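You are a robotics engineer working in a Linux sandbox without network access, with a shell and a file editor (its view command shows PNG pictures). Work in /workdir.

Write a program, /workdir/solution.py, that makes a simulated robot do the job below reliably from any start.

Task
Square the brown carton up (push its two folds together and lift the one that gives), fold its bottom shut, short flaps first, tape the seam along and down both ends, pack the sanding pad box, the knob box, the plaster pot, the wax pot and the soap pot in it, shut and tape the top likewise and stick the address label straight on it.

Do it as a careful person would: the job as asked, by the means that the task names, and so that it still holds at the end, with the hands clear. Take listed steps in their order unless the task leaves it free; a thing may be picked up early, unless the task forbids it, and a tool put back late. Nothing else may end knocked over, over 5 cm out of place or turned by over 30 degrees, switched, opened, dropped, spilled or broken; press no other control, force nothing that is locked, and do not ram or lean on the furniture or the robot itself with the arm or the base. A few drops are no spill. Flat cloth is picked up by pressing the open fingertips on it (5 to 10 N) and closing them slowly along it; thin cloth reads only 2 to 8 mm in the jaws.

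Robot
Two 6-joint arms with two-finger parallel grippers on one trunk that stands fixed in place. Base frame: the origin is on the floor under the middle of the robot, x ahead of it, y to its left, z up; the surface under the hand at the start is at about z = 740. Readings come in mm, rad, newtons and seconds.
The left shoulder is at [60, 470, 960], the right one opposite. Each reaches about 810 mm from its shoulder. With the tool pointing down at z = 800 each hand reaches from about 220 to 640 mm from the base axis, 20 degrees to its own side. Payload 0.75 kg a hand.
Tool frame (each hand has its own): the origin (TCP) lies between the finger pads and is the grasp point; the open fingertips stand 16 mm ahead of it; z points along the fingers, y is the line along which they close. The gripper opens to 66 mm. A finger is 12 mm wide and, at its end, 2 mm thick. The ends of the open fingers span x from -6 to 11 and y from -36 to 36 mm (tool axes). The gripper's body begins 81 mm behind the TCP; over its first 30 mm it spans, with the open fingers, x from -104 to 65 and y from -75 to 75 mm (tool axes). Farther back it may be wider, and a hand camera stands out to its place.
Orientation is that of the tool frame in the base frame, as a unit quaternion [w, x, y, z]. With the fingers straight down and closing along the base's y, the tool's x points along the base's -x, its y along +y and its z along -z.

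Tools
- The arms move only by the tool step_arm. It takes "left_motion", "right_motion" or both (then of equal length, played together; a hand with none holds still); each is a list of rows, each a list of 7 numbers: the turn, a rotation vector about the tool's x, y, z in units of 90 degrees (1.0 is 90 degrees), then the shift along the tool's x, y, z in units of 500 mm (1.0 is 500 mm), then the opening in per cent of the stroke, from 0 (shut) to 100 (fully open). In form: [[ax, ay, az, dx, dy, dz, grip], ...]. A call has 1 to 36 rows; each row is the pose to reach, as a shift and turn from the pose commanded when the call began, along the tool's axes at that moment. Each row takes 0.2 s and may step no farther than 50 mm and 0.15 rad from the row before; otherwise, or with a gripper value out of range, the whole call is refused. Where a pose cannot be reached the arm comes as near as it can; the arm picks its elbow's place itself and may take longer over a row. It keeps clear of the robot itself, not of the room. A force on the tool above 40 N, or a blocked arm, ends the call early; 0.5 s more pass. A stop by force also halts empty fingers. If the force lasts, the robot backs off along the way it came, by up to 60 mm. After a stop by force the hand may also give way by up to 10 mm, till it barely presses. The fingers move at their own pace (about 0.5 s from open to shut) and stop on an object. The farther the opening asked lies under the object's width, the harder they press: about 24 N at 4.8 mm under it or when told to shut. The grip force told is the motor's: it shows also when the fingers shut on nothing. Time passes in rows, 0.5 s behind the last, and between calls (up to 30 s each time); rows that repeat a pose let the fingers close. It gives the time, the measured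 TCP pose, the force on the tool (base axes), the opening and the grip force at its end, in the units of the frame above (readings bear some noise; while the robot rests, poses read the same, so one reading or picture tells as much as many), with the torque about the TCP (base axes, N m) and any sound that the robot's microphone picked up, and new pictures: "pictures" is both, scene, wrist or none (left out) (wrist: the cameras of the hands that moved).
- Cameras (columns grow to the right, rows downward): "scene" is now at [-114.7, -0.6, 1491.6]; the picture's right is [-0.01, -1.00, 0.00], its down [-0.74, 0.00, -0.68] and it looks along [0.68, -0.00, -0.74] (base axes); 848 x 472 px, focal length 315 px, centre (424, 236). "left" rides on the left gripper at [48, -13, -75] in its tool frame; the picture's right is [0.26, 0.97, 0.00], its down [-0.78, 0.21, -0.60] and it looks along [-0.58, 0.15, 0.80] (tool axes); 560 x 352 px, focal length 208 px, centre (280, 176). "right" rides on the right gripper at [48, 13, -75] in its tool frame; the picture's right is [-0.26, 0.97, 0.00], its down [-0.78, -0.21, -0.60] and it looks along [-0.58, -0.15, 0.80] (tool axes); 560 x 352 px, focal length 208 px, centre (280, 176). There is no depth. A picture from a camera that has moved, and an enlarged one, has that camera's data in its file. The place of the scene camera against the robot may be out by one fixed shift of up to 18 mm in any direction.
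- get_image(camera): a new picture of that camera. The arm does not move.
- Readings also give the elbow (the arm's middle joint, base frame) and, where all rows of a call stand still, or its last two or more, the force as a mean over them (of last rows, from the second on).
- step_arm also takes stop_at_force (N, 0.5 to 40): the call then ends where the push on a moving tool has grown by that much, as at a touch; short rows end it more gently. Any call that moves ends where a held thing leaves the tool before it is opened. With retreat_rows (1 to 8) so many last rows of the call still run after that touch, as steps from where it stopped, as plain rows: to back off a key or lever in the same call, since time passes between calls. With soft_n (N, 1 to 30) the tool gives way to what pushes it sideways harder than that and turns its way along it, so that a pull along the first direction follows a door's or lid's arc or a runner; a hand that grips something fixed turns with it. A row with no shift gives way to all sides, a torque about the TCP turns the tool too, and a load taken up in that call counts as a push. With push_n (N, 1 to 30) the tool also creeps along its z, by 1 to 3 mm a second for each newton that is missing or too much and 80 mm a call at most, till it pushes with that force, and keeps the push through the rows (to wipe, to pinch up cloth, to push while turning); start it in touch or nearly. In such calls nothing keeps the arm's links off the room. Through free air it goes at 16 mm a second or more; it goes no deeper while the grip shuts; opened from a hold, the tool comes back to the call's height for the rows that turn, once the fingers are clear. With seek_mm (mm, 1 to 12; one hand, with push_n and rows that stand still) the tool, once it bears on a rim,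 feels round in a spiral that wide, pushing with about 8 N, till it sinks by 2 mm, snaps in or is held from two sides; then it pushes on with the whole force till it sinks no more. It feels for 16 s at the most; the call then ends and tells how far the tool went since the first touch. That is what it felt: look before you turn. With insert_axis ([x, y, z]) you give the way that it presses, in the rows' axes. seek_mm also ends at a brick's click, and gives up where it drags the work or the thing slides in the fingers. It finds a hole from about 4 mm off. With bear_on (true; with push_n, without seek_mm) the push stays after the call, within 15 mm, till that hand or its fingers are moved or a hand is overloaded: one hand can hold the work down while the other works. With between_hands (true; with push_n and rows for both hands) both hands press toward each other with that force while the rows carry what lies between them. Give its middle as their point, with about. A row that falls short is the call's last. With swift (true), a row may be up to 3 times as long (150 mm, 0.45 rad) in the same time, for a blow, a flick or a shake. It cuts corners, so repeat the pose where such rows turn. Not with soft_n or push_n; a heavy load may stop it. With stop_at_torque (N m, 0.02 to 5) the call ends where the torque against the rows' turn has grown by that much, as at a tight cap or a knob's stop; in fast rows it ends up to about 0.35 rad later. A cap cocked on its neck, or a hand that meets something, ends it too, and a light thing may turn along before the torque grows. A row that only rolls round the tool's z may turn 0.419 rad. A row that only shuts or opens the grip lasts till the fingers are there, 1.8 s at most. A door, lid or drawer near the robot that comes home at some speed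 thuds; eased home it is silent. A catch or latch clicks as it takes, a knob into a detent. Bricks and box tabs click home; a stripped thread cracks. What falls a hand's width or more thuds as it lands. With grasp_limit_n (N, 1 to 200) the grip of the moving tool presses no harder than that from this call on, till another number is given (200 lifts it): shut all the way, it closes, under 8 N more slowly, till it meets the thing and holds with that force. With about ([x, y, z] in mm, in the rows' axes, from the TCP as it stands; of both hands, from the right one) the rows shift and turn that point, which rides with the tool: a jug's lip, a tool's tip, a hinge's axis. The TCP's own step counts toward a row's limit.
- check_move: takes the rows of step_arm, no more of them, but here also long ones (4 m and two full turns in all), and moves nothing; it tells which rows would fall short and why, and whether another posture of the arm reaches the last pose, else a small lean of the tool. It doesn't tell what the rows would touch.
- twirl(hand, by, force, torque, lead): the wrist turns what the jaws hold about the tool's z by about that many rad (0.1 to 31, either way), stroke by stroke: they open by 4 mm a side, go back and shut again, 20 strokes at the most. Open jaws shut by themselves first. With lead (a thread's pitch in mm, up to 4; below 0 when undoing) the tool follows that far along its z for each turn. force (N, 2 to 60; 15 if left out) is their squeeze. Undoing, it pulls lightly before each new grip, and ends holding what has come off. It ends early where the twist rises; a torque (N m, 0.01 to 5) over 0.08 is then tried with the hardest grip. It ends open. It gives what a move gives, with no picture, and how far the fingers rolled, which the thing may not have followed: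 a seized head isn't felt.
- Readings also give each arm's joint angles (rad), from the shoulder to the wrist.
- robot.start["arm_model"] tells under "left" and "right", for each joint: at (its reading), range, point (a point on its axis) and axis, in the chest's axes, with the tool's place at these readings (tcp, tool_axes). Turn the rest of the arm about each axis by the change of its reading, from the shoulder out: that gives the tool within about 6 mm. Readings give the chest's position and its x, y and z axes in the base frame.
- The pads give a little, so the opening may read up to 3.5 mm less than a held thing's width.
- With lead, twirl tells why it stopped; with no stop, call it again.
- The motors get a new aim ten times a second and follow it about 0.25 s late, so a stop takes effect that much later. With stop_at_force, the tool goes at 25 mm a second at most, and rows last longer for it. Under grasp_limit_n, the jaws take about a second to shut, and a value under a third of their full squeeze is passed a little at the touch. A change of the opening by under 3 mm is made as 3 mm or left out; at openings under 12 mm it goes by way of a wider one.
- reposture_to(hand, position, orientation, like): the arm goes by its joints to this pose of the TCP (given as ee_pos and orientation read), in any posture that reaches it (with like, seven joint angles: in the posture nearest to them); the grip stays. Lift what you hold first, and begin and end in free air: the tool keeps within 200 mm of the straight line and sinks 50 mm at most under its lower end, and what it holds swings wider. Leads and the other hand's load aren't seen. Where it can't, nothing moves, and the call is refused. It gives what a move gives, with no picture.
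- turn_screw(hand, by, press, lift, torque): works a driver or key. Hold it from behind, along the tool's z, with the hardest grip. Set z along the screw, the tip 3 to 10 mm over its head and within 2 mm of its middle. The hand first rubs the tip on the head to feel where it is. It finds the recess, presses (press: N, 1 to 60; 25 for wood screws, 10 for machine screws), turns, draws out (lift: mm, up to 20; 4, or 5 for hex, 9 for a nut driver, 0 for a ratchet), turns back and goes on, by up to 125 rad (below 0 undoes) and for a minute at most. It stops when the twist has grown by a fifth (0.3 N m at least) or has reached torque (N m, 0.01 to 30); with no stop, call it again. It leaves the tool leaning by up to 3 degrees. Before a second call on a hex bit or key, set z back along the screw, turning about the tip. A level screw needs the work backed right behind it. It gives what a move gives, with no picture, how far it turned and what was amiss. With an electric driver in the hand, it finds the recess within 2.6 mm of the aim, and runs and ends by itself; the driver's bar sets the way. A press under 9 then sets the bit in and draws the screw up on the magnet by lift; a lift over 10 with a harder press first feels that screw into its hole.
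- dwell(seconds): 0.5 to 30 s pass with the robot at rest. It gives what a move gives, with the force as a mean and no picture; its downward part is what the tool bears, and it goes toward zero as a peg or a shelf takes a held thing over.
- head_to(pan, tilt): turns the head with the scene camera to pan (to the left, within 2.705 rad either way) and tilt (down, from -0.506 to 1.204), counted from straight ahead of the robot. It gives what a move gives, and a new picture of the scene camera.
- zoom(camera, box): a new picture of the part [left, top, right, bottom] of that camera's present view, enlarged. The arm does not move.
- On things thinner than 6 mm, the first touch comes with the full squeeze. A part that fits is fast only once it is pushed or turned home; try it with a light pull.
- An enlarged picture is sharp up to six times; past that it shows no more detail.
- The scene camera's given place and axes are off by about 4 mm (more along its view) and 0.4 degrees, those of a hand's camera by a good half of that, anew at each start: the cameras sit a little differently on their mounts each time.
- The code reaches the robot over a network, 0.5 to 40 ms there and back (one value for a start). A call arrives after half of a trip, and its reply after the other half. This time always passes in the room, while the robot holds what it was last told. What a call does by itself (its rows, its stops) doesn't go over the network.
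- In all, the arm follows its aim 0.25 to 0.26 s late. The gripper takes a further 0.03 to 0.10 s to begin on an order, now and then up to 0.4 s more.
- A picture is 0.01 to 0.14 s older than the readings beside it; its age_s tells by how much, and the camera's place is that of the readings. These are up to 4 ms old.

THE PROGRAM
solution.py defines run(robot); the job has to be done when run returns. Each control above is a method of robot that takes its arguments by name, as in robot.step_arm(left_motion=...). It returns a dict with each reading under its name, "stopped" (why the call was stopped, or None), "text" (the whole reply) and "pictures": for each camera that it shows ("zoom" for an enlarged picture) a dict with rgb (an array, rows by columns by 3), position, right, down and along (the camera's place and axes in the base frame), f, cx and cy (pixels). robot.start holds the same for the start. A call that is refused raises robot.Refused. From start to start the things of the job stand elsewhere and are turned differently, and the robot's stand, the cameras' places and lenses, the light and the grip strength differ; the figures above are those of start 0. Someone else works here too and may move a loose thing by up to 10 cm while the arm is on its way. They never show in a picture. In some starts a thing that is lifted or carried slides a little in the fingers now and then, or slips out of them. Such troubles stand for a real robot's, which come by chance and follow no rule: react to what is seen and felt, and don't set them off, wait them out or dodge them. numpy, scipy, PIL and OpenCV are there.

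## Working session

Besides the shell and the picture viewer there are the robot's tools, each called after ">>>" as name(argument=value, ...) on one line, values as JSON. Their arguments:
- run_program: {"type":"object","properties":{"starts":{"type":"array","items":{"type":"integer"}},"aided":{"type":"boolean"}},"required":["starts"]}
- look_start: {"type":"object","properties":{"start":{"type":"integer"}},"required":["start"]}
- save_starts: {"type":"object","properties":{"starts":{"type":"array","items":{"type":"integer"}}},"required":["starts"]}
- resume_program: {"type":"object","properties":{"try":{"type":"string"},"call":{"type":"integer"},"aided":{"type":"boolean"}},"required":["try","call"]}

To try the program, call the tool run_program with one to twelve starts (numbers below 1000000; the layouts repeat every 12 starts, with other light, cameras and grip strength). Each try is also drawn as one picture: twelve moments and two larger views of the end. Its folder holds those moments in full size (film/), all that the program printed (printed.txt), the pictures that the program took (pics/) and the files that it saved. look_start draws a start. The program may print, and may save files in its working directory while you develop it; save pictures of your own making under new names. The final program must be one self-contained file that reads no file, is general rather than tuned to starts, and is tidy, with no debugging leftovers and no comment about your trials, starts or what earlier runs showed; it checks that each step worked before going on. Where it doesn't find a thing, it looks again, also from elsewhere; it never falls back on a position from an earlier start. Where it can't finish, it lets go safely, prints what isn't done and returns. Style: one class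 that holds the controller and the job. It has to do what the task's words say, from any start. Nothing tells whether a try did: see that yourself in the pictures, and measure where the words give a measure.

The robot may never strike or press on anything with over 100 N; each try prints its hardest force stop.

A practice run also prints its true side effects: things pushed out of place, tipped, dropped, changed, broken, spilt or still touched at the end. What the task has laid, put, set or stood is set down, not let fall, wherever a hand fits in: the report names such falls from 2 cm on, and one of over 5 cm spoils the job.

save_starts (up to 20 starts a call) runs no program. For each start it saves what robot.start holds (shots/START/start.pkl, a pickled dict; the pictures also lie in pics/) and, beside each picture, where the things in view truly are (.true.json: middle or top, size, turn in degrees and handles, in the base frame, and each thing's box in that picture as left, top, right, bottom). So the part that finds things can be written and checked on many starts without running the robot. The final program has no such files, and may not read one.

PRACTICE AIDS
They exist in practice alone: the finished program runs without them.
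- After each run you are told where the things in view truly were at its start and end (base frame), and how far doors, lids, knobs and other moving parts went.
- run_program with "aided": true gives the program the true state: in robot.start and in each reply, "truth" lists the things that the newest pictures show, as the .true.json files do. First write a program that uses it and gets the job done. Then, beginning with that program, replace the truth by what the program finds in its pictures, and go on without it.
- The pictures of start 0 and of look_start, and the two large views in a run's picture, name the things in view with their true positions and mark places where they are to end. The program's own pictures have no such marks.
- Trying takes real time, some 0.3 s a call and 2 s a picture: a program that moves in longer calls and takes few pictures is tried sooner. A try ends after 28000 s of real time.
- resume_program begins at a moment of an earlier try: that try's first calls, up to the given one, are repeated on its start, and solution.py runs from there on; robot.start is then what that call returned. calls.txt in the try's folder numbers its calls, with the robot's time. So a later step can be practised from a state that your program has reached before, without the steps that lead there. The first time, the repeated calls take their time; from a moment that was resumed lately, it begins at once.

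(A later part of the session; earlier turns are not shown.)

```bash
cd /workdir && cat src/00_head.py src/10_math.py src/20_control.py
```

```text
"""Make up a carton, pack it, tape it shut and label it with a two-armed robot.

Lengths are in mm, forces in N and angles in degrees; only joint angles are in rad.
"""
import re
from collections import namedtuple
from contextlib import suppress
from itertools import product
from types import SimpleNamespace

import cv2
import numpy as np
from scipy.spatial.transform import Rotation

X, Y, Z = np.eye(3)
HANDS = ('left', 'right')
SIDE = {'left': 1, 'right': -1}
TABLE = 740.0
WALL, FLAP, CARD = 103.5, 85.5, 3.5      # the carton's height, and what upright or shut flaps add to it
BOTTOM_UP, UPRIGHT = 83.0, 0.0           # how much higher the carton stands on its flaps, and on its bottom
DIAGONAL = np.array([-0.846, 0.533, 0.0])   # towards its far left corner
TILTS = np.arange(0, 91, 5)
OPEN, AJAR, SHUT = ([0], [0]), (TILTS, [87]), ([90], [])   # the angles that the long and the short flaps may have
# Where both arms reach all of the carton (x, y, azimuth): while it is open, and once its short flaps are down.
OPEN_PLACE = {BOTTOM_UP: (398.0, -44.0, -39.0), UPRIGHT: (405.0, -34.0, -39.0)}
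SHUT_PLACE = (408.0, -46.0, -31.0)

# The goods. place is where each goes in the carton: along, across and above the table. The hand barely fits
# between the flaps, so it points in at yaw from the carton's length and at lean from the vertical.
Thing = namedtuple('Thing', 'name size round colour place yaw lean', defaults=(None,) * 4)
GOODS = (Thing('sanding pad box', (85, 50, 34), False, (70, 110, 55), (69, 0, 7), 0, 28),
         Thing('knob box', (50, 45, 40), False, (150, 52, 40), (72, 0, 41), 0, 28),
         Thing('plaster pot', (54, 54, 62), True, (212, 204, 186), (-8, 43, 3.5), 66, 34),
         Thing('wax pot', (54, 54, 40), True, (198, 160, 60), (-64, -2, 7), 5, -8),
         Thing('soap pot', (42, 42, 68), True, (66, 115, 160), (-7, -40, 3.5), -68, 30))
BOARD = TABLE + 9                        # the goods stand on it

# The tape gun, in its own axes: x from the handle to the head, z along the roll's axle.
HANDLE, ROLLER, ROLL = np.array([[-48.0, -18.5, 0.0], [141.5, -50.5, 0.0], [38.0, 9.5, 0.0]])
GUN_PARTS = ((Thing('roll', (106, 106, 56), True), (38, 9.5, -29)),
             (Thing('handle', (130, 22, 43), False), (-88, -18.5, -29)))

# The label's outline, and that of its head end while the hand still holds its foot up.
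LABEL = np.array([[-57, 38, 0], [57, 38, 0], [57, -38, 0], [-57, -38, 0], [-57, 38, 0.0]])
LABEL_HEAD = np.array([[-20, 38, 3], [57, 38, 0], [57, -38, 3], [-20, -38, 6.0]])
LABEL_PLACE = np.array([10, -42, WALL + 2])   # on the near long flap

RED, WHITE = (165, 35, 30), (225, 222, 220)
CARD_EDGE = 0.012                        # the contrast at which an edge of card against card counts

# The arms.
SHOULDER = np.array([60.0, 470.0, 960.0])
UPPER_ARM = np.array([59.55, 0.0, 300.0])
FOREARM, WRIST_TO_TOOL = 300.0, 199.7
SPAN = 597.0                                          # the most that is asked from the shoulder to the wrist
TOOL_IN_WRIST = np.array([[0.0, 0, 1], [0, 1, 0], [-1, 0, 0]])
JOINT_MIN = np.array([-3.0, -1.77, 0.35, -3.0, 0.15, -3.0])   # short of a straight elbow or wrist
JOINT_MAX = np.array([3.0, 1.17, 3.05, 3.0, 2.15, 3.0])
DEAD_BAND = np.array([4, 10, 5, 3, 2, 6]) / 1000      # rad that a joint trails its command
STIFFNESS = np.array([55, 280, 280, 25, 100, 25.0])   # N m per rad
FINGERTIP = np.array([2.0, 0.0, 16.0])                # in the tool's axes
HAND_CAMERA = np.array([48.0, 0.0, -75.0])
STILL = 1.0                                           # seconds until a picture shows a moved arm at rest
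PARKED = np.radians([-30, -35, 130, 0, 85, 0])
OUTSTRETCHED = np.radians([18, -15, 100, 0, 35, -85])   # where the right wrist can turn from one side to the other
CALIBRATION_POSES = np.radians([
    [34, 44, 43, -20, 95, -118], [38, -9, 127, -28, 30, -89], [9, 1, 112, 13, 65, -72],
    [55, 5, 105, -30, 73, -33], [30, 25, 76, 35, 98, 31], [21, 17, 107, 64, 38, 64],
    [25, 35, 58, 25, 82, 134]])

# A pose of the tool with the opening (per cent) and the force to exert; None keeps the last value.
Way = namedtuple('Way', 'p R grip push', defaults=(None,) * 4)
# A picture and its camera; the columns of axes are right, down and along.
View = namedtuple('View', 'rgb origin axes f centre')
# How a thing looks, in its own axes: its edges, points of it that have a colour, and the edges that each flap may have.
Shape = namedtuple('Shape', 'lines spots colour flaps', defaults=(None, None, ()))
# The pose of the lifted tape gun in the tool's axes.
GUN_IN_HAND = Way(np.array([46.8, -18.0, 30.8]), np.array([[0.6756, 0, 0.7373], [0, -1, 0], [0.7373, 0, -0.6756]]))


class Trouble(Exception):
    """A step of the job did not work."""


class Stopped(Trouble):
    """A move did not run to its end."""


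def vec(*values):
    return np.array(values, float)


def unit(v):
    return np.asarray(v, float) / np.linalg.norm(v)


def turn(axis, degrees):
    return Rotation.from_rotvec(unit(axis) * np.radians(degrees)).as_matrix()


def rotvec(R):
    return Rotation.from_matrix(R).as_rotvec()


def from_rotvec(v):
    return Rotation.from_rotvec(v).as_matrix()


def heading(azimuth, dip=0.0):
    """The direction at this azimuth (from x to the left) and this far below the horizontal."""
    a, d = np.radians([azimuth, dip])
    return vec(np.cos(a) * np.cos(d), np.sin(a) * np.cos(d), -np.sin(d))


def azimuth_of(v):
    return float(np.degrees(np.arctan2(v[1], v[0])))


def wrap(degrees, period=360.0):
    return (degrees + period / 2) % period - period / 2


def frame(z, x=None, y=None):
    """The axes whose z is given and whose x (or y) lies as near as it can to the given one."""
    z = unit(z)
    x = unit(np.cross(y, z) if x is None else x - z * (z @ x))
    return np.c_[x, np.cross(z, x), z]


def standing_at(x, y, azimuth):
    """The pose of a thing on the table."""
    return Way(vec(x, y, TABLE), turn(Z, azimuth))


def tip_at(p, R, grip=None, push=None, point=FINGERTIP):
    """The way point that brings this point of the tool to p."""
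    return Way(np.asarray(p, float) - R @ point, R, grip, push)


def about(i, rad):
    """The rotation about coordinate axis i."""
    c, s, j, k = np.cos(rad), np.sin(rad), (i + 1) % 3, (i + 2) % 3
    R = np.eye(3)
    R[j, j], R[j, k], R[k, j], R[k, k] = c, -s, s, c
    return R


def forward(hand, q):
    """The tool's pose at these joint angles."""
    s = -SIDE[hand]
    upper = about(2, s * q[0]) @ about(1, q[1])
    fore = upper @ about(1, q[2] - np.pi / 2)
    last = fore @ about(0, s * q[3]) @ about(1, q[4]) @ about(0, s * q[5])
    wrist = SHOULDER * vec(1, -s, 1) + upper @ UPPER_ARM + fore[:, 0] * FOREARM
    return wrist + last[:, 0] * WRIST_TO_TOOL, last @ TOOL_IN_WRIST


def inverse(hand, p, R):
    """The joint angles for a pose, with the elbow up and the wrist bent down; limits are not looked at."""
    s = -SIDE[hand]
    wrist = p - R[:, 2] * WRIST_TO_TOOL - SHOULDER * vec(1, -s, 1)
    swivel, out = np.arctan2(wrist[1], wrist[0]), np.hypot(wrist[0], wrist[1])
    upper, span = np.linalg.norm(UPPER_ARM), np.linalg.norm(wrist)
    cosine = (upper ** 2 + span ** 2 - FOREARM ** 2) / (2 * upper * span)
    if abs(cosine) > 1:
        raise Trouble(f'the {hand} arm cannot reach {np.round(p)}')
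    lean = np.arctan2(out, wrist[2]) - np.arccos(cosine) - np.arctan2(UPPER_ARM[0], UPPER_ARM[2])
    elbow = about(1, lean) @ UPPER_ARM
    pitch = np.arctan2(elbow[2] - wrist[2], out - elbow[0])
    M = (about(2, swivel) @ about(1, pitch)).T @ R @ TOOL_IN_WRIST.T
    return vec(s * swivel, lean, pitch + np.pi / 2 - lean, s * np.arctan2(M[1, 0], -M[2, 0]),
               np.arccos(np.clip(M[0, 0], -1, 1)), s * np.arctan2(M[0, 1], M[0, 2]))


def lean_into_reach(hand, way, point=0 * Z):
    """The way point, leant a little about this point of the tool where the arm would be stretched out."""
    pivot = way.p + way.R @ point
    wrist, shoulder = way.p - way.R[:, 2] * WRIST_TO_TOOL - pivot, SHOULDER * vec(1, SIDE[hand], 1) - pivot
    a, b = np.linalg.norm(wrist), np.linalg.norm(shoulder)
    now, most = np.arccos(np.clip(vec(wrist @ shoulder, (a * a + b * b - SPAN ** 2) / 2) / (a * b), -1, 1))
    if now <= most:
        return way
    R = from_rotvec(unit(np.cross(wrist, shoulder)) * min(now - most, 0.2)) @ way.R
    return way._replace(p=pivot - R @ point, R=R)


def ease(hand, path):
    """How far, in rad, the arm stays from its limits along a path; below zero it cannot follow it."""
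    poses = [path[0][:2]]
    for way in path[1:]:
        p, R = poses[-1]
        spin = rotvec(R.T @ way.R)
        count = int(max(np.linalg.norm(way.p - p) / 25, np.linalg.norm(spin) / 0.12)) + 1
        poses += [(p + f * (way.p - p), R @ from_rotvec(f * spin)) for f in np.arange(1, count + 1) / count]
    try:
        q = np.unwrap([inverse(hand, *lean_into_reach(hand, Way(p, R))[:2]) for p, R in poses], axis=0)
    except Trouble:
        return -1.0
    return min((q - JOINT_MIN).min(), (JOINT_MAX - q).min())


def jacobian(hand, q, point):
    """The shift in m of a point of the tool for each rad of each joint."""
    places = np.array([p + R @ point for p, R in (forward(hand, q + d) for d in np.eye(7, 6) * 1e-5)])
    return (places[:6] - places[6]).T * 100


def project(view, points):
    d = (np.asarray(points, float) - view.origin) @ view.axes
    return view.centre + view.f * d[..., :2] / np.maximum(d[..., 2:], 1e-3)


def cast(view, pixels, z):
    """Where the rays through these pixels meet the height z."""
    d = (np.asarray(pixels, float) - view.centre) / view.f
    d = np.concatenate([d, np.ones_like(d[..., :1])], -1) @ view.axes.T
    return view.origin + d * ((z - view.origin[2]) / d[..., 2])[..., None]


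def sample(image, pixels):
    """The image at a two-dimensional array of pixel places; zero outside it."""
    return cv2.remap(image, pixels.astype(np.float32) - 0.5, None, cv2.INTER_LINEAR)


def chain(*points):
    """The lines from each point to the next."""
    return list(zip(points, points[1:]))


def ring(centre, radius, first=0.0, last=360.0, count=12):
    return [centre + radius * heading(azimuth) for azimuth in np.linspace(first, last, count + 1)]


def rectangle(centre, length, width):
    return [centre + vec(x * length, y * width, 0) / 2 for x, y in ((-1, -1), (1, -1), (1, 1), (-1, 1), (-1, -1))]


def box_edges(corners, eye):
    """The edges that are seen from eye of an upright box with these top corners round the z axis."""
    lines = chain(*corners)
    for a, b in chain(*corners):
        if (eye - a)[:2] @ (a + b)[:2] > 0:
            lines += chain(a, a - a * Z, b - b * Z, b)
    return lines


def flap_edges(side, height, angles):
    """The edges, at each angle, of the flap that is hinged at this height on the carton's side at this azimuth."""
    out, half = (85, 122) if side % 180 else (120, 82)
    along, edges = half * heading(side + 90), []
    for angle in angles:
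        hinge = out * heading(side) + (height - 1) * Z + CARD * heading(side, -angle)
        end = hinge + 85 * heading(side, -90 - angle)
        edges.append(chain(hinge - along, end - along, end + along, hinge + along, hinge - along))
    return np.array(edges)


def hand_outline(gap):
    """Points on the underside of the gripper, in the tool's axes."""
    fingers = [(x * (6 + back / 3), y * (gap / 2 + 2 + 0.36 * back), -back)
               for x, y, back in product((-1, 0, 1), (-1, 1), range(0, 80, 10))]
    rail = product((-24, 20), range(-75, 76, 15), [-88])
    cameras = [*product((38, 63), (-25, 0, 25), [-82]), *product([-103], (-22, 22), [-112])]
    return FINGERTIP + [*fingers, *rail, *cameras]


def room_round(things, points):
    """How near a set of points comes to any of these pairs of a standing thing and its pose."""
    room = np.inf
    for thing, pose in things:
        x, y, z = np.moveaxis((points - pose.p) @ pose.R, -1, 0)
        length, width, height = thing.size
        beside = np.hypot(x, y) - length / 2 if thing.round else np.maximum(abs(x) - length / 2, abs(y) - width / 2)
        room = np.minimum(room, np.maximum(beside, z - height).min(-1))
    return room


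class Packer:
    """The controller of both arms, the robot's sight and the job."""

    def __init__(self, robot):
        self.robot = robot
        self.reading = robot.start
        self.scene_error = np.zeros(6)
        self.carton = None        # where the carton was last seen or put
        self.looks = None         # its shape when it was last seen
        self.gun = None           # where the gun belongs, while it is away from there
        self.held = GUN_IN_HAND   # how it hangs in the fingers
        self.strips = 0           # how many strips of tape lie on the upper seam
        self.rips = 0             # how often the tape has been heard to come off its roll
        self.packed = set()       # the goods that stand in the carton
        self.labelled = False     # whether the label sticks to the carton
        self.arms = {}
        for hand in HANDS:
            self.arms[hand] = SimpleNamespace(offset=np.zeros(6), mount=np.zeros(6), grip=100.0)
            self.unload(hand)
            self.adopt_pose(hand)

    # ---------------------------------------------------------------- arm control

    def call(self, control, **arguments):
        reply = getattr(self.robot, control)(**arguments)
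        if 'left_ee_pos' in reply:
            self.reading = reply
            self.rips += len(re.findall(r'\brip\b', reply['text']))
        return reply

    def read_pose(self, hand):
        w, x, y, z = self.reading[hand + '_orientation']
        return vec(*self.reading[hand + '_ee_pos']), Rotation.from_quat([x, y, z, w]).as_matrix()

    def read_joints(self, hand):
        return np.delete(vec(*self.reading[hand + '_joint angles']), 2)

    def joints(self, hand):
        """The true joint angles."""
        return self.read_joints(hand) + self.arms[hand].offset

    def pose(self, hand):
        """The true pose of the tool."""
        p, R = self.read_pose(hand)
        (p0, R0), (p1, R1) = forward(hand, self.read_joints(hand)), forward(hand, self.joints(hand))
        return p + p1 - p0, R1 @ R0.T @ R

    def point(self, hand, point=FINGERTIP):
        p, R = self.pose(hand)
        return p + R @ point

    def width(self, hand):
        return self.reading[hand + '_grip_width']

    def load(self, hand, set_down):
        """Note that the hand holds something, and how it gets rid of it."""
        self.arms[hand].set_down, self.arms[hand].held_width = set_down, self.width(hand)

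    def unload(self, hand):
        arm = self.arms[hand]
        arm.set_down, arm.held_width, arm.weight, arm.contact = None, 0.0, 0.0, np.zeros(3)

    def holds(self, hand):
        return self.arms[hand].set_down and self.width(hand) > self.arms[hand].held_width - 12

    def adopt_pose(self, hand, stopped=True):
        """Go on from the measured pose; after a stop the robot, too, takes it as the commanded one."""
        arm = self.arms[hand]
        if stopped:
            arm.command = self.read_pose(hand)
        arm.way = Way(*self.pose(hand), arm.grip, np.zeros(3))
        arm.q = inverse(hand, arm.way.p, arm.way.R)
        arm.trend, arm.bias = np.zeros((2, 6))

    def command_for(self, hand, way):
        """The command that brings the soft, rubbing joints to a way point with its force."""
        arm = self.arms[hand]
        way = lean_into_reach(hand, way, arm.contact)
        q = inverse(hand, way.p, way.R)
        arm.trend = np.clip(arm.trend + (q - arm.q) / 0.002, -1, 1)
        arm.q, arm.way, arm.grip = q, way, way.grip
        q = q - arm.offset + arm.bias + DEAD_BAND * arm.trend
        if way.push.any() or arm.weight:
            q = q + jacobian(hand, arm.q, arm.contact).T @ (way.push + arm.weight * Z) / STIFFNESS
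        (p0, R0), (p, R) = arm.command, forward(hand, q)
        spin = rotvec(R0.T @ R)
        share = 1 / max(1, np.linalg.norm(p - p0) / 49, np.linalg.norm(spin) / 0.148)   # what one row may step
        arm.command = p0 + share * (p - p0), R0 @ from_rotvec(share * spin)
        return arm.command

    def rows_through(self, paths, step, swing, ramp):
        """Way points for the hands, cut into rows that run together."""
        rows = {hand: [self.arms[hand].way] for hand in paths}
        for i in range(max(map(len, paths.values()))):
            legs, count = {}, 1
            for hand, path in paths.items():
                old = rows[hand][-1]
                new = Way(*(o if n is None else n for o, n in zip(old, path[min(i, len(path) - 1)])))
                legs[hand] = old, new, rotvec(old.R.T @ new.R)
                need = (np.linalg.norm(new.p - old.p) / step, np.degrees(np.linalg.norm(legs[hand][2])) / swing,
                        np.linalg.norm(new.push - old.push) / 6)
                count = max(count, int(np.ceil(max(need) - 1e-6)))
            for hand, (old, new, spin) in legs.items():
                for f in np.arange(1, count + 1) / count:
                    rows[hand].append(Way(old.p + f * (new.p - old.p), old.R @ from_rotvec(f * spin),
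                                          old.grip + f * (new.grip - old.grip) if ramp else new.grip,
                                          old.push + f * (new.push - old.push)))
        return {hand: path[1:] for hand, path in rows.items()}

    def motion(self, hand, ways):
        """Way points as the rows of step_arm."""
        p0, R0 = self.arms[hand].command
        commands = [(*self.command_for(hand, way), way.grip) for way in ways]
        return [np.r_[rotvec(R0.T @ R) / (np.pi / 2), (p - p0) @ R0 / 500, grip].tolist() for p, R, grip in commands]

    def play(self, rows, options):
        """One call of step_arm; where it cannot be made, the arms keep their old aims."""
        before = {hand: dict(vars(self.arms[hand])) for hand in rows}
        try:
            motions = {hand + '_motion': self.motion(hand, ways[:36]) for hand, ways in rows.items()}
            return self.call('step_arm', **motions, **options)
        except (Trouble, self.robot.Refused):
            for hand, state in before.items():
                vars(self.arms[hand]).update(state)
            raise

    def move(self, left=None, right=None, step=30.0, swing=6.5, ramp=False, **options):
        """Move through way points in straight lines."""
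        paths = {hand: [path] if isinstance(path, Way) else path
                 for hand, path in zip(HANDS, (left, right)) if path is not None}
        rows = self.rows_through(paths, step, swing, ramp)
        while count := min(map(len, rows.values())):
            reply, done = self.play(rows, options), 36
            lost = re.search(r'row (\d+) \((\w+) hand\): the held thing left', reply['stopped'] or '')
            if lost and self.arms[lost[2]].grip > 0:   # only a flap has left the open fingers
                rows = {hand: rows.get(hand, count * [arm.way]) for hand, arm in self.arms.items()}
                done = max(int(lost[1]) - 2, 0)
                for hand, arm in self.arms.items():
                    arm.command = self.read_pose(hand)
            elif reply['stopped'] or 'out of reach' in reply['text']:
                if lost:
                    self.unload(lost[2])
                for hand in HANDS if reply['stopped'] else rows:
                    self.adopt_pose(hand)
                raise Stopped(reply['stopped'] or 'an arm fell short')
            rows = {hand: ways[done:] for hand, ways in rows.items()}

    def shift(self, left=None, right=None, **options):
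        ways = {hand: Way(self.arms[hand].way.p + by) for hand, by in zip(HANDS, (left, right)) if by is not None}
        self.move(**ways, **options)

    def settle(self, *hands, within=1.5):
        """Close the loop on the measured joints until the hands stand where they are wanted."""
        for _ in range(3):
            ways = {}
            for hand in hands:
                arm, (p, R) = self.arms[hand], self.pose(hand)
                if np.linalg.norm(p - arm.way.p) < within and np.linalg.norm(rotvec(R.T @ arm.way.R)) < 0.02:
                    continue
                if np.linalg.norm(p - arm.way.p) > 20:
                    raise Trouble(f'something is in the way of the {hand} hand')
                error = np.clip(arm.q - inverse(hand, p, R), -0.03, 0.03)
                large = np.abs(error) > vec(1.2, 1.2, 1.5, 8, 3, 8) / 1000
                reverses = large & (np.sign(error) * arm.trend < 0.9)
                arm.bias = np.clip(arm.bias + large * np.where(reverses, 0.6, 0.9) * error, -0.04, 0.04)
                arm.trend = np.where(reverses, 0.8 * np.sign(error), arm.trend)
                ways[hand] = arm.way
            if not ways:
                return
            self.move(**ways)

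    def swing_to(self, left=None, right=None, grip=None):
        """Move the joints straight to these angles."""
        goals = {hand: q for hand, q in zip(HANDS, (left, right)) if q is not None}
        count = 1
        for hand, q in goals.items():
            poses = [forward(hand, c) for c in np.linspace(self.arms[hand].q, q, 21)]
            for (p0, R0), (p1, R1) in zip(poses, poses[1:]):
                need = max(np.linalg.norm(p1 - p0) / 36, np.linalg.norm(rotvec(R0.T @ R1)) / 0.12)
                count = max(count, int(np.ceil(20 * need)), int(np.abs(q - self.arms[hand].q).max() / 0.15))
        paths = {hand: [Way(*forward(hand, c), grip, np.zeros(3))
                        for c in np.linspace(self.arms[hand].q, q, count + 1)[1:]] for hand, q in goals.items()}
        self.move(**paths, step=40, swing=7.5)

    def enter(self, left=None, right=None, grip=None):
        """Swing the hands to the start of their paths, after checking that they can follow them."""
        paths = {hand: path for hand, path in zip(HANDS, (left, right)) if path is not None}
        if any(ease(hand, path) < 0 for hand, path in paths.items()):
            raise Trouble('the work lies out of reach')
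        self.swing_to(**{hand: inverse(hand, *lean_into_reach(hand, path[0])[:2]) for hand, path in paths.items()},
                      grip=grip)

    def park(self, *hands):
        for hand in hands or HANDS:
            self.arms[hand].bias = np.zeros(6)
        self.swing_to(**{hand: PARKED for hand in hands or HANDS})

    @staticmethod
    def per_hand(stages):
        """A list of way points for both hands, as one path for each hand."""
        return {hand: [stage[hand] for stage in stages] for hand in stages[0]}

    def touch(self, hand, by, force=9.0):
        """Creep on until something is touched; tell whether it was."""
        try:
            self.shift(**{hand: by}, step=3, stop_at_force=force)
        except Stopped:
            return True
        return False

    def wait(self, seconds):
        self.call('dwell', seconds=seconds)
```

```bash
cd /workdir && cat src/50_square.py
```

```text
    # ---------------------------------------------------------------- squaring up

    @staticmethod
    def poke(flat, hand, along, height, lean=15, grip=100.0, push=0 * Z):
        """The outer fingertip so far from the flat carton's left fold, with the hand leaning outwards."""
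        side, u = SIDE[hand], flat.R[:, 0]
        R = frame(heading(azimuth_of(u) + 90 - 90 * side, 90 - lean), y=-u)
        return tip_at(flat.p + flat.R @ vec(along - 120, -36, height), R, grip, push, vec(2, 0.33 * side * grip, 16))

    def room_to_square(self, flat, goods, gun):
        """How near the hands and the folds come to other things when the carton is opened where it lies."""
        ways = [self.poke(flat, *stage) for stage in (('left', -9, 4), ('left', 14, 0, 30), ('right', 419, 8))]
        hands = np.concatenate([way.p + hand_outline(66) @ way.R.T for way in ways])
        folds = flat.p + np.array(list(product((-120, 291), range(-135, 136, 15), [0]))) @ flat.R.T
        return min(room_round(goods + gun, hands), room_round(goods, folds) - 25, room_round(gun, folds) + 4)

    def slide_flat(self, flat, goal):
        """Press two fingertips on the flat carton and draw it over the table."""
        def tips(f, above, force=0.0):
            R = turn(Z, f * azimuth_of(flat.R.T @ goal.R[:, 0])) @ flat.R
            return {hand: tip_at(flat.p + f * (goal.p - flat.p) + R @ vec(along, 0, height + above),
                                 R @ frame(heading(90, 80), x=-Y), 0.0, -force * Z)
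                    for hand, along, height in zip(HANDS, (-85, 240), (8, 13))}

        self.enter(**self.per_hand([tips(0, 120), tips(0, 0), tips(1, 0)]), grip=0.0)
        self.move(**tips(0, 15))
        self.settle(*HANDS, within=3)
        self.check_carton_unmoved()
        self.move(**self.per_hand([tips(0, 0), tips(0, 0, 6)]), step=6)
        self.move(**tips(1, 0, 6), step=8)
        for _ in range(2):
            self.shift(**{hand: (way.p - self.pose(hand)[0]) * (X + Y) for hand, way in tips(1, 0).items()}, step=4)
        self.move(**self.per_hand([tips(1, 8), tips(1, 120)]))
        self.park()

    def make_room(self):
        """Slide the flat carton to where the hands fit beside both folds."""
        goods, gun = list(self.see_goods(GOODS).items()), self.see_gun()
        gun = [(part, Way(gun.p + gun.R @ place, gun.R)) for part, place in GUN_PARTS]
        places = [standing_at(*place) for place in product(range(420, 460, 8), range(20, 140, 4), range(-99, -83, 3))]
        goal = max(places, key=lambda place: min(self.room_to_square(place, goods, gun), 20)
                   - 0.1 * abs(place.p[0] - 436) - 0.4 * abs(azimuth_of(place.R[:, 0]) + 90))
        enough = min(self.room_to_square(goal, goods, gun) - 5, 8)
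        for _ in range(3):
            flat = self.see_flat()
            near = np.linalg.norm(flat.p - goal.p) < 12 and abs(azimuth_of(flat.R.T @ goal.R[:, 0])) < 3
            if near and self.room_to_square(flat, goods, gun) > enough:
                return flat
            self.slide_flat(flat, goal)
        return self.see_flat()

    def open_flat(self, flat):
        """Push the folds together, lift the right one, and bend the walls over until they stay square."""
        u, table = flat.R[:, 0], dict.fromkeys(HANDS, 0.0)

        def poke(hand, along, height, *arguments, **options):
            return self.poke(flat, hand, along, height + table[hand], *arguments, **options)

        def outer_tip(hand):
            return self.point(hand, vec(2, 33 * SIDE[hand], 16))

        def opened(angle, force, lean=43, grip=0.0):
            c, s = np.cos(np.radians(angle)), np.sin(np.radians(angle))
            slid = np.clip(175 - (62 * c / s if 170 * s > 62 else 170 * c), 2, 100)
            return dict(left=poke('left', slid - 2 * s, 3 - min(angle / 4, 4), lean, grip, force * u),
                        right=poke('right', slid + 240 + 170 * c, 4 + 170 * s,
                                   push=-force * unit((240 + 170 * c) * u + 170 * s * Z)))

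        paths = {hand: [poke(hand, along, height) for height in (130, 14)] for hand, along in zip(HANDS, (-9, 419))}
        self.enter(**paths, grip=100.0)
        self.move(**paths)
        self.settle(*HANDS)
        self.check_carton_unmoved()
        for hand in HANDS:
            if not self.touch(hand, -30 * Z):
                raise Trouble('the table is not felt beside the carton')
            table[hand] = outer_tip(hand)[2] - TABLE
        for off in (9, 1):
            self.move(poke('left', -off, 3), poke('right', 410 + off, 10), step=3)
            self.settle(*HANDS, within=0.8)
        for force in (4, 12):
            self.move(Way(push=force * u), Way(push=-force * u))
        apart = np.linalg.norm(outer_tip('left') - outer_tip('right'))
        first = [opened(*stage, 100) for stage in ((2, 12, 15), (7, 12, 15), (12, 10, 22), (20, 8, 30), (28, 6, 38))]
        self.move(**self.per_hand(first[1:]), step=6)
        if np.linalg.norm(outer_tip('left') - outer_tip('right')) > apart - 5:
            self.move(**self.per_hand(first[::-1]), step=8)
            self.move(**{hand: path[::-1] for hand, path in paths.items()}, step=10)
            raise Trouble('the carton only tilts')
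        self.move(**opened(35, 4, 43, 100), step=8)
        self.move(**opened(35, 4), ramp=True)
        self.move(**self.per_hand([opened(*stage) for stage in ((50, 2), (70, 1), (90, 0), (100, 0))]), step=8)
        self.move(right=Way(push=-4 * Z))
        self.move(Way(self.arms['left'].way.p - 25 * u + 8 * Z), opened(110, 0)['right']._replace(push=-4 * Z), step=6)
        self.shift(left=-30 * u + 120 * Z)
        self.shift(left=-60 * u + 60 * Z)
        self.move(right=[opened(angle, 0)['right']._replace(push=-4 * Z) for angle in (120, 130, 136)], step=8)
        self.wait(25)
        self.move(right=[opened(angle, 0)['right'] for angle in (125, 110, 95, 80)], step=10)
        self.shift(right=90 * u + 80 * Z)
        self.park()
        self.carton = Way(flat.p + 105 * u, flat.R)

    def square_up(self):
        self.open_flat(self.make_room())
        if self.see_sleeve() < 74:
            raise Trouble('the carton does not stay square')
```

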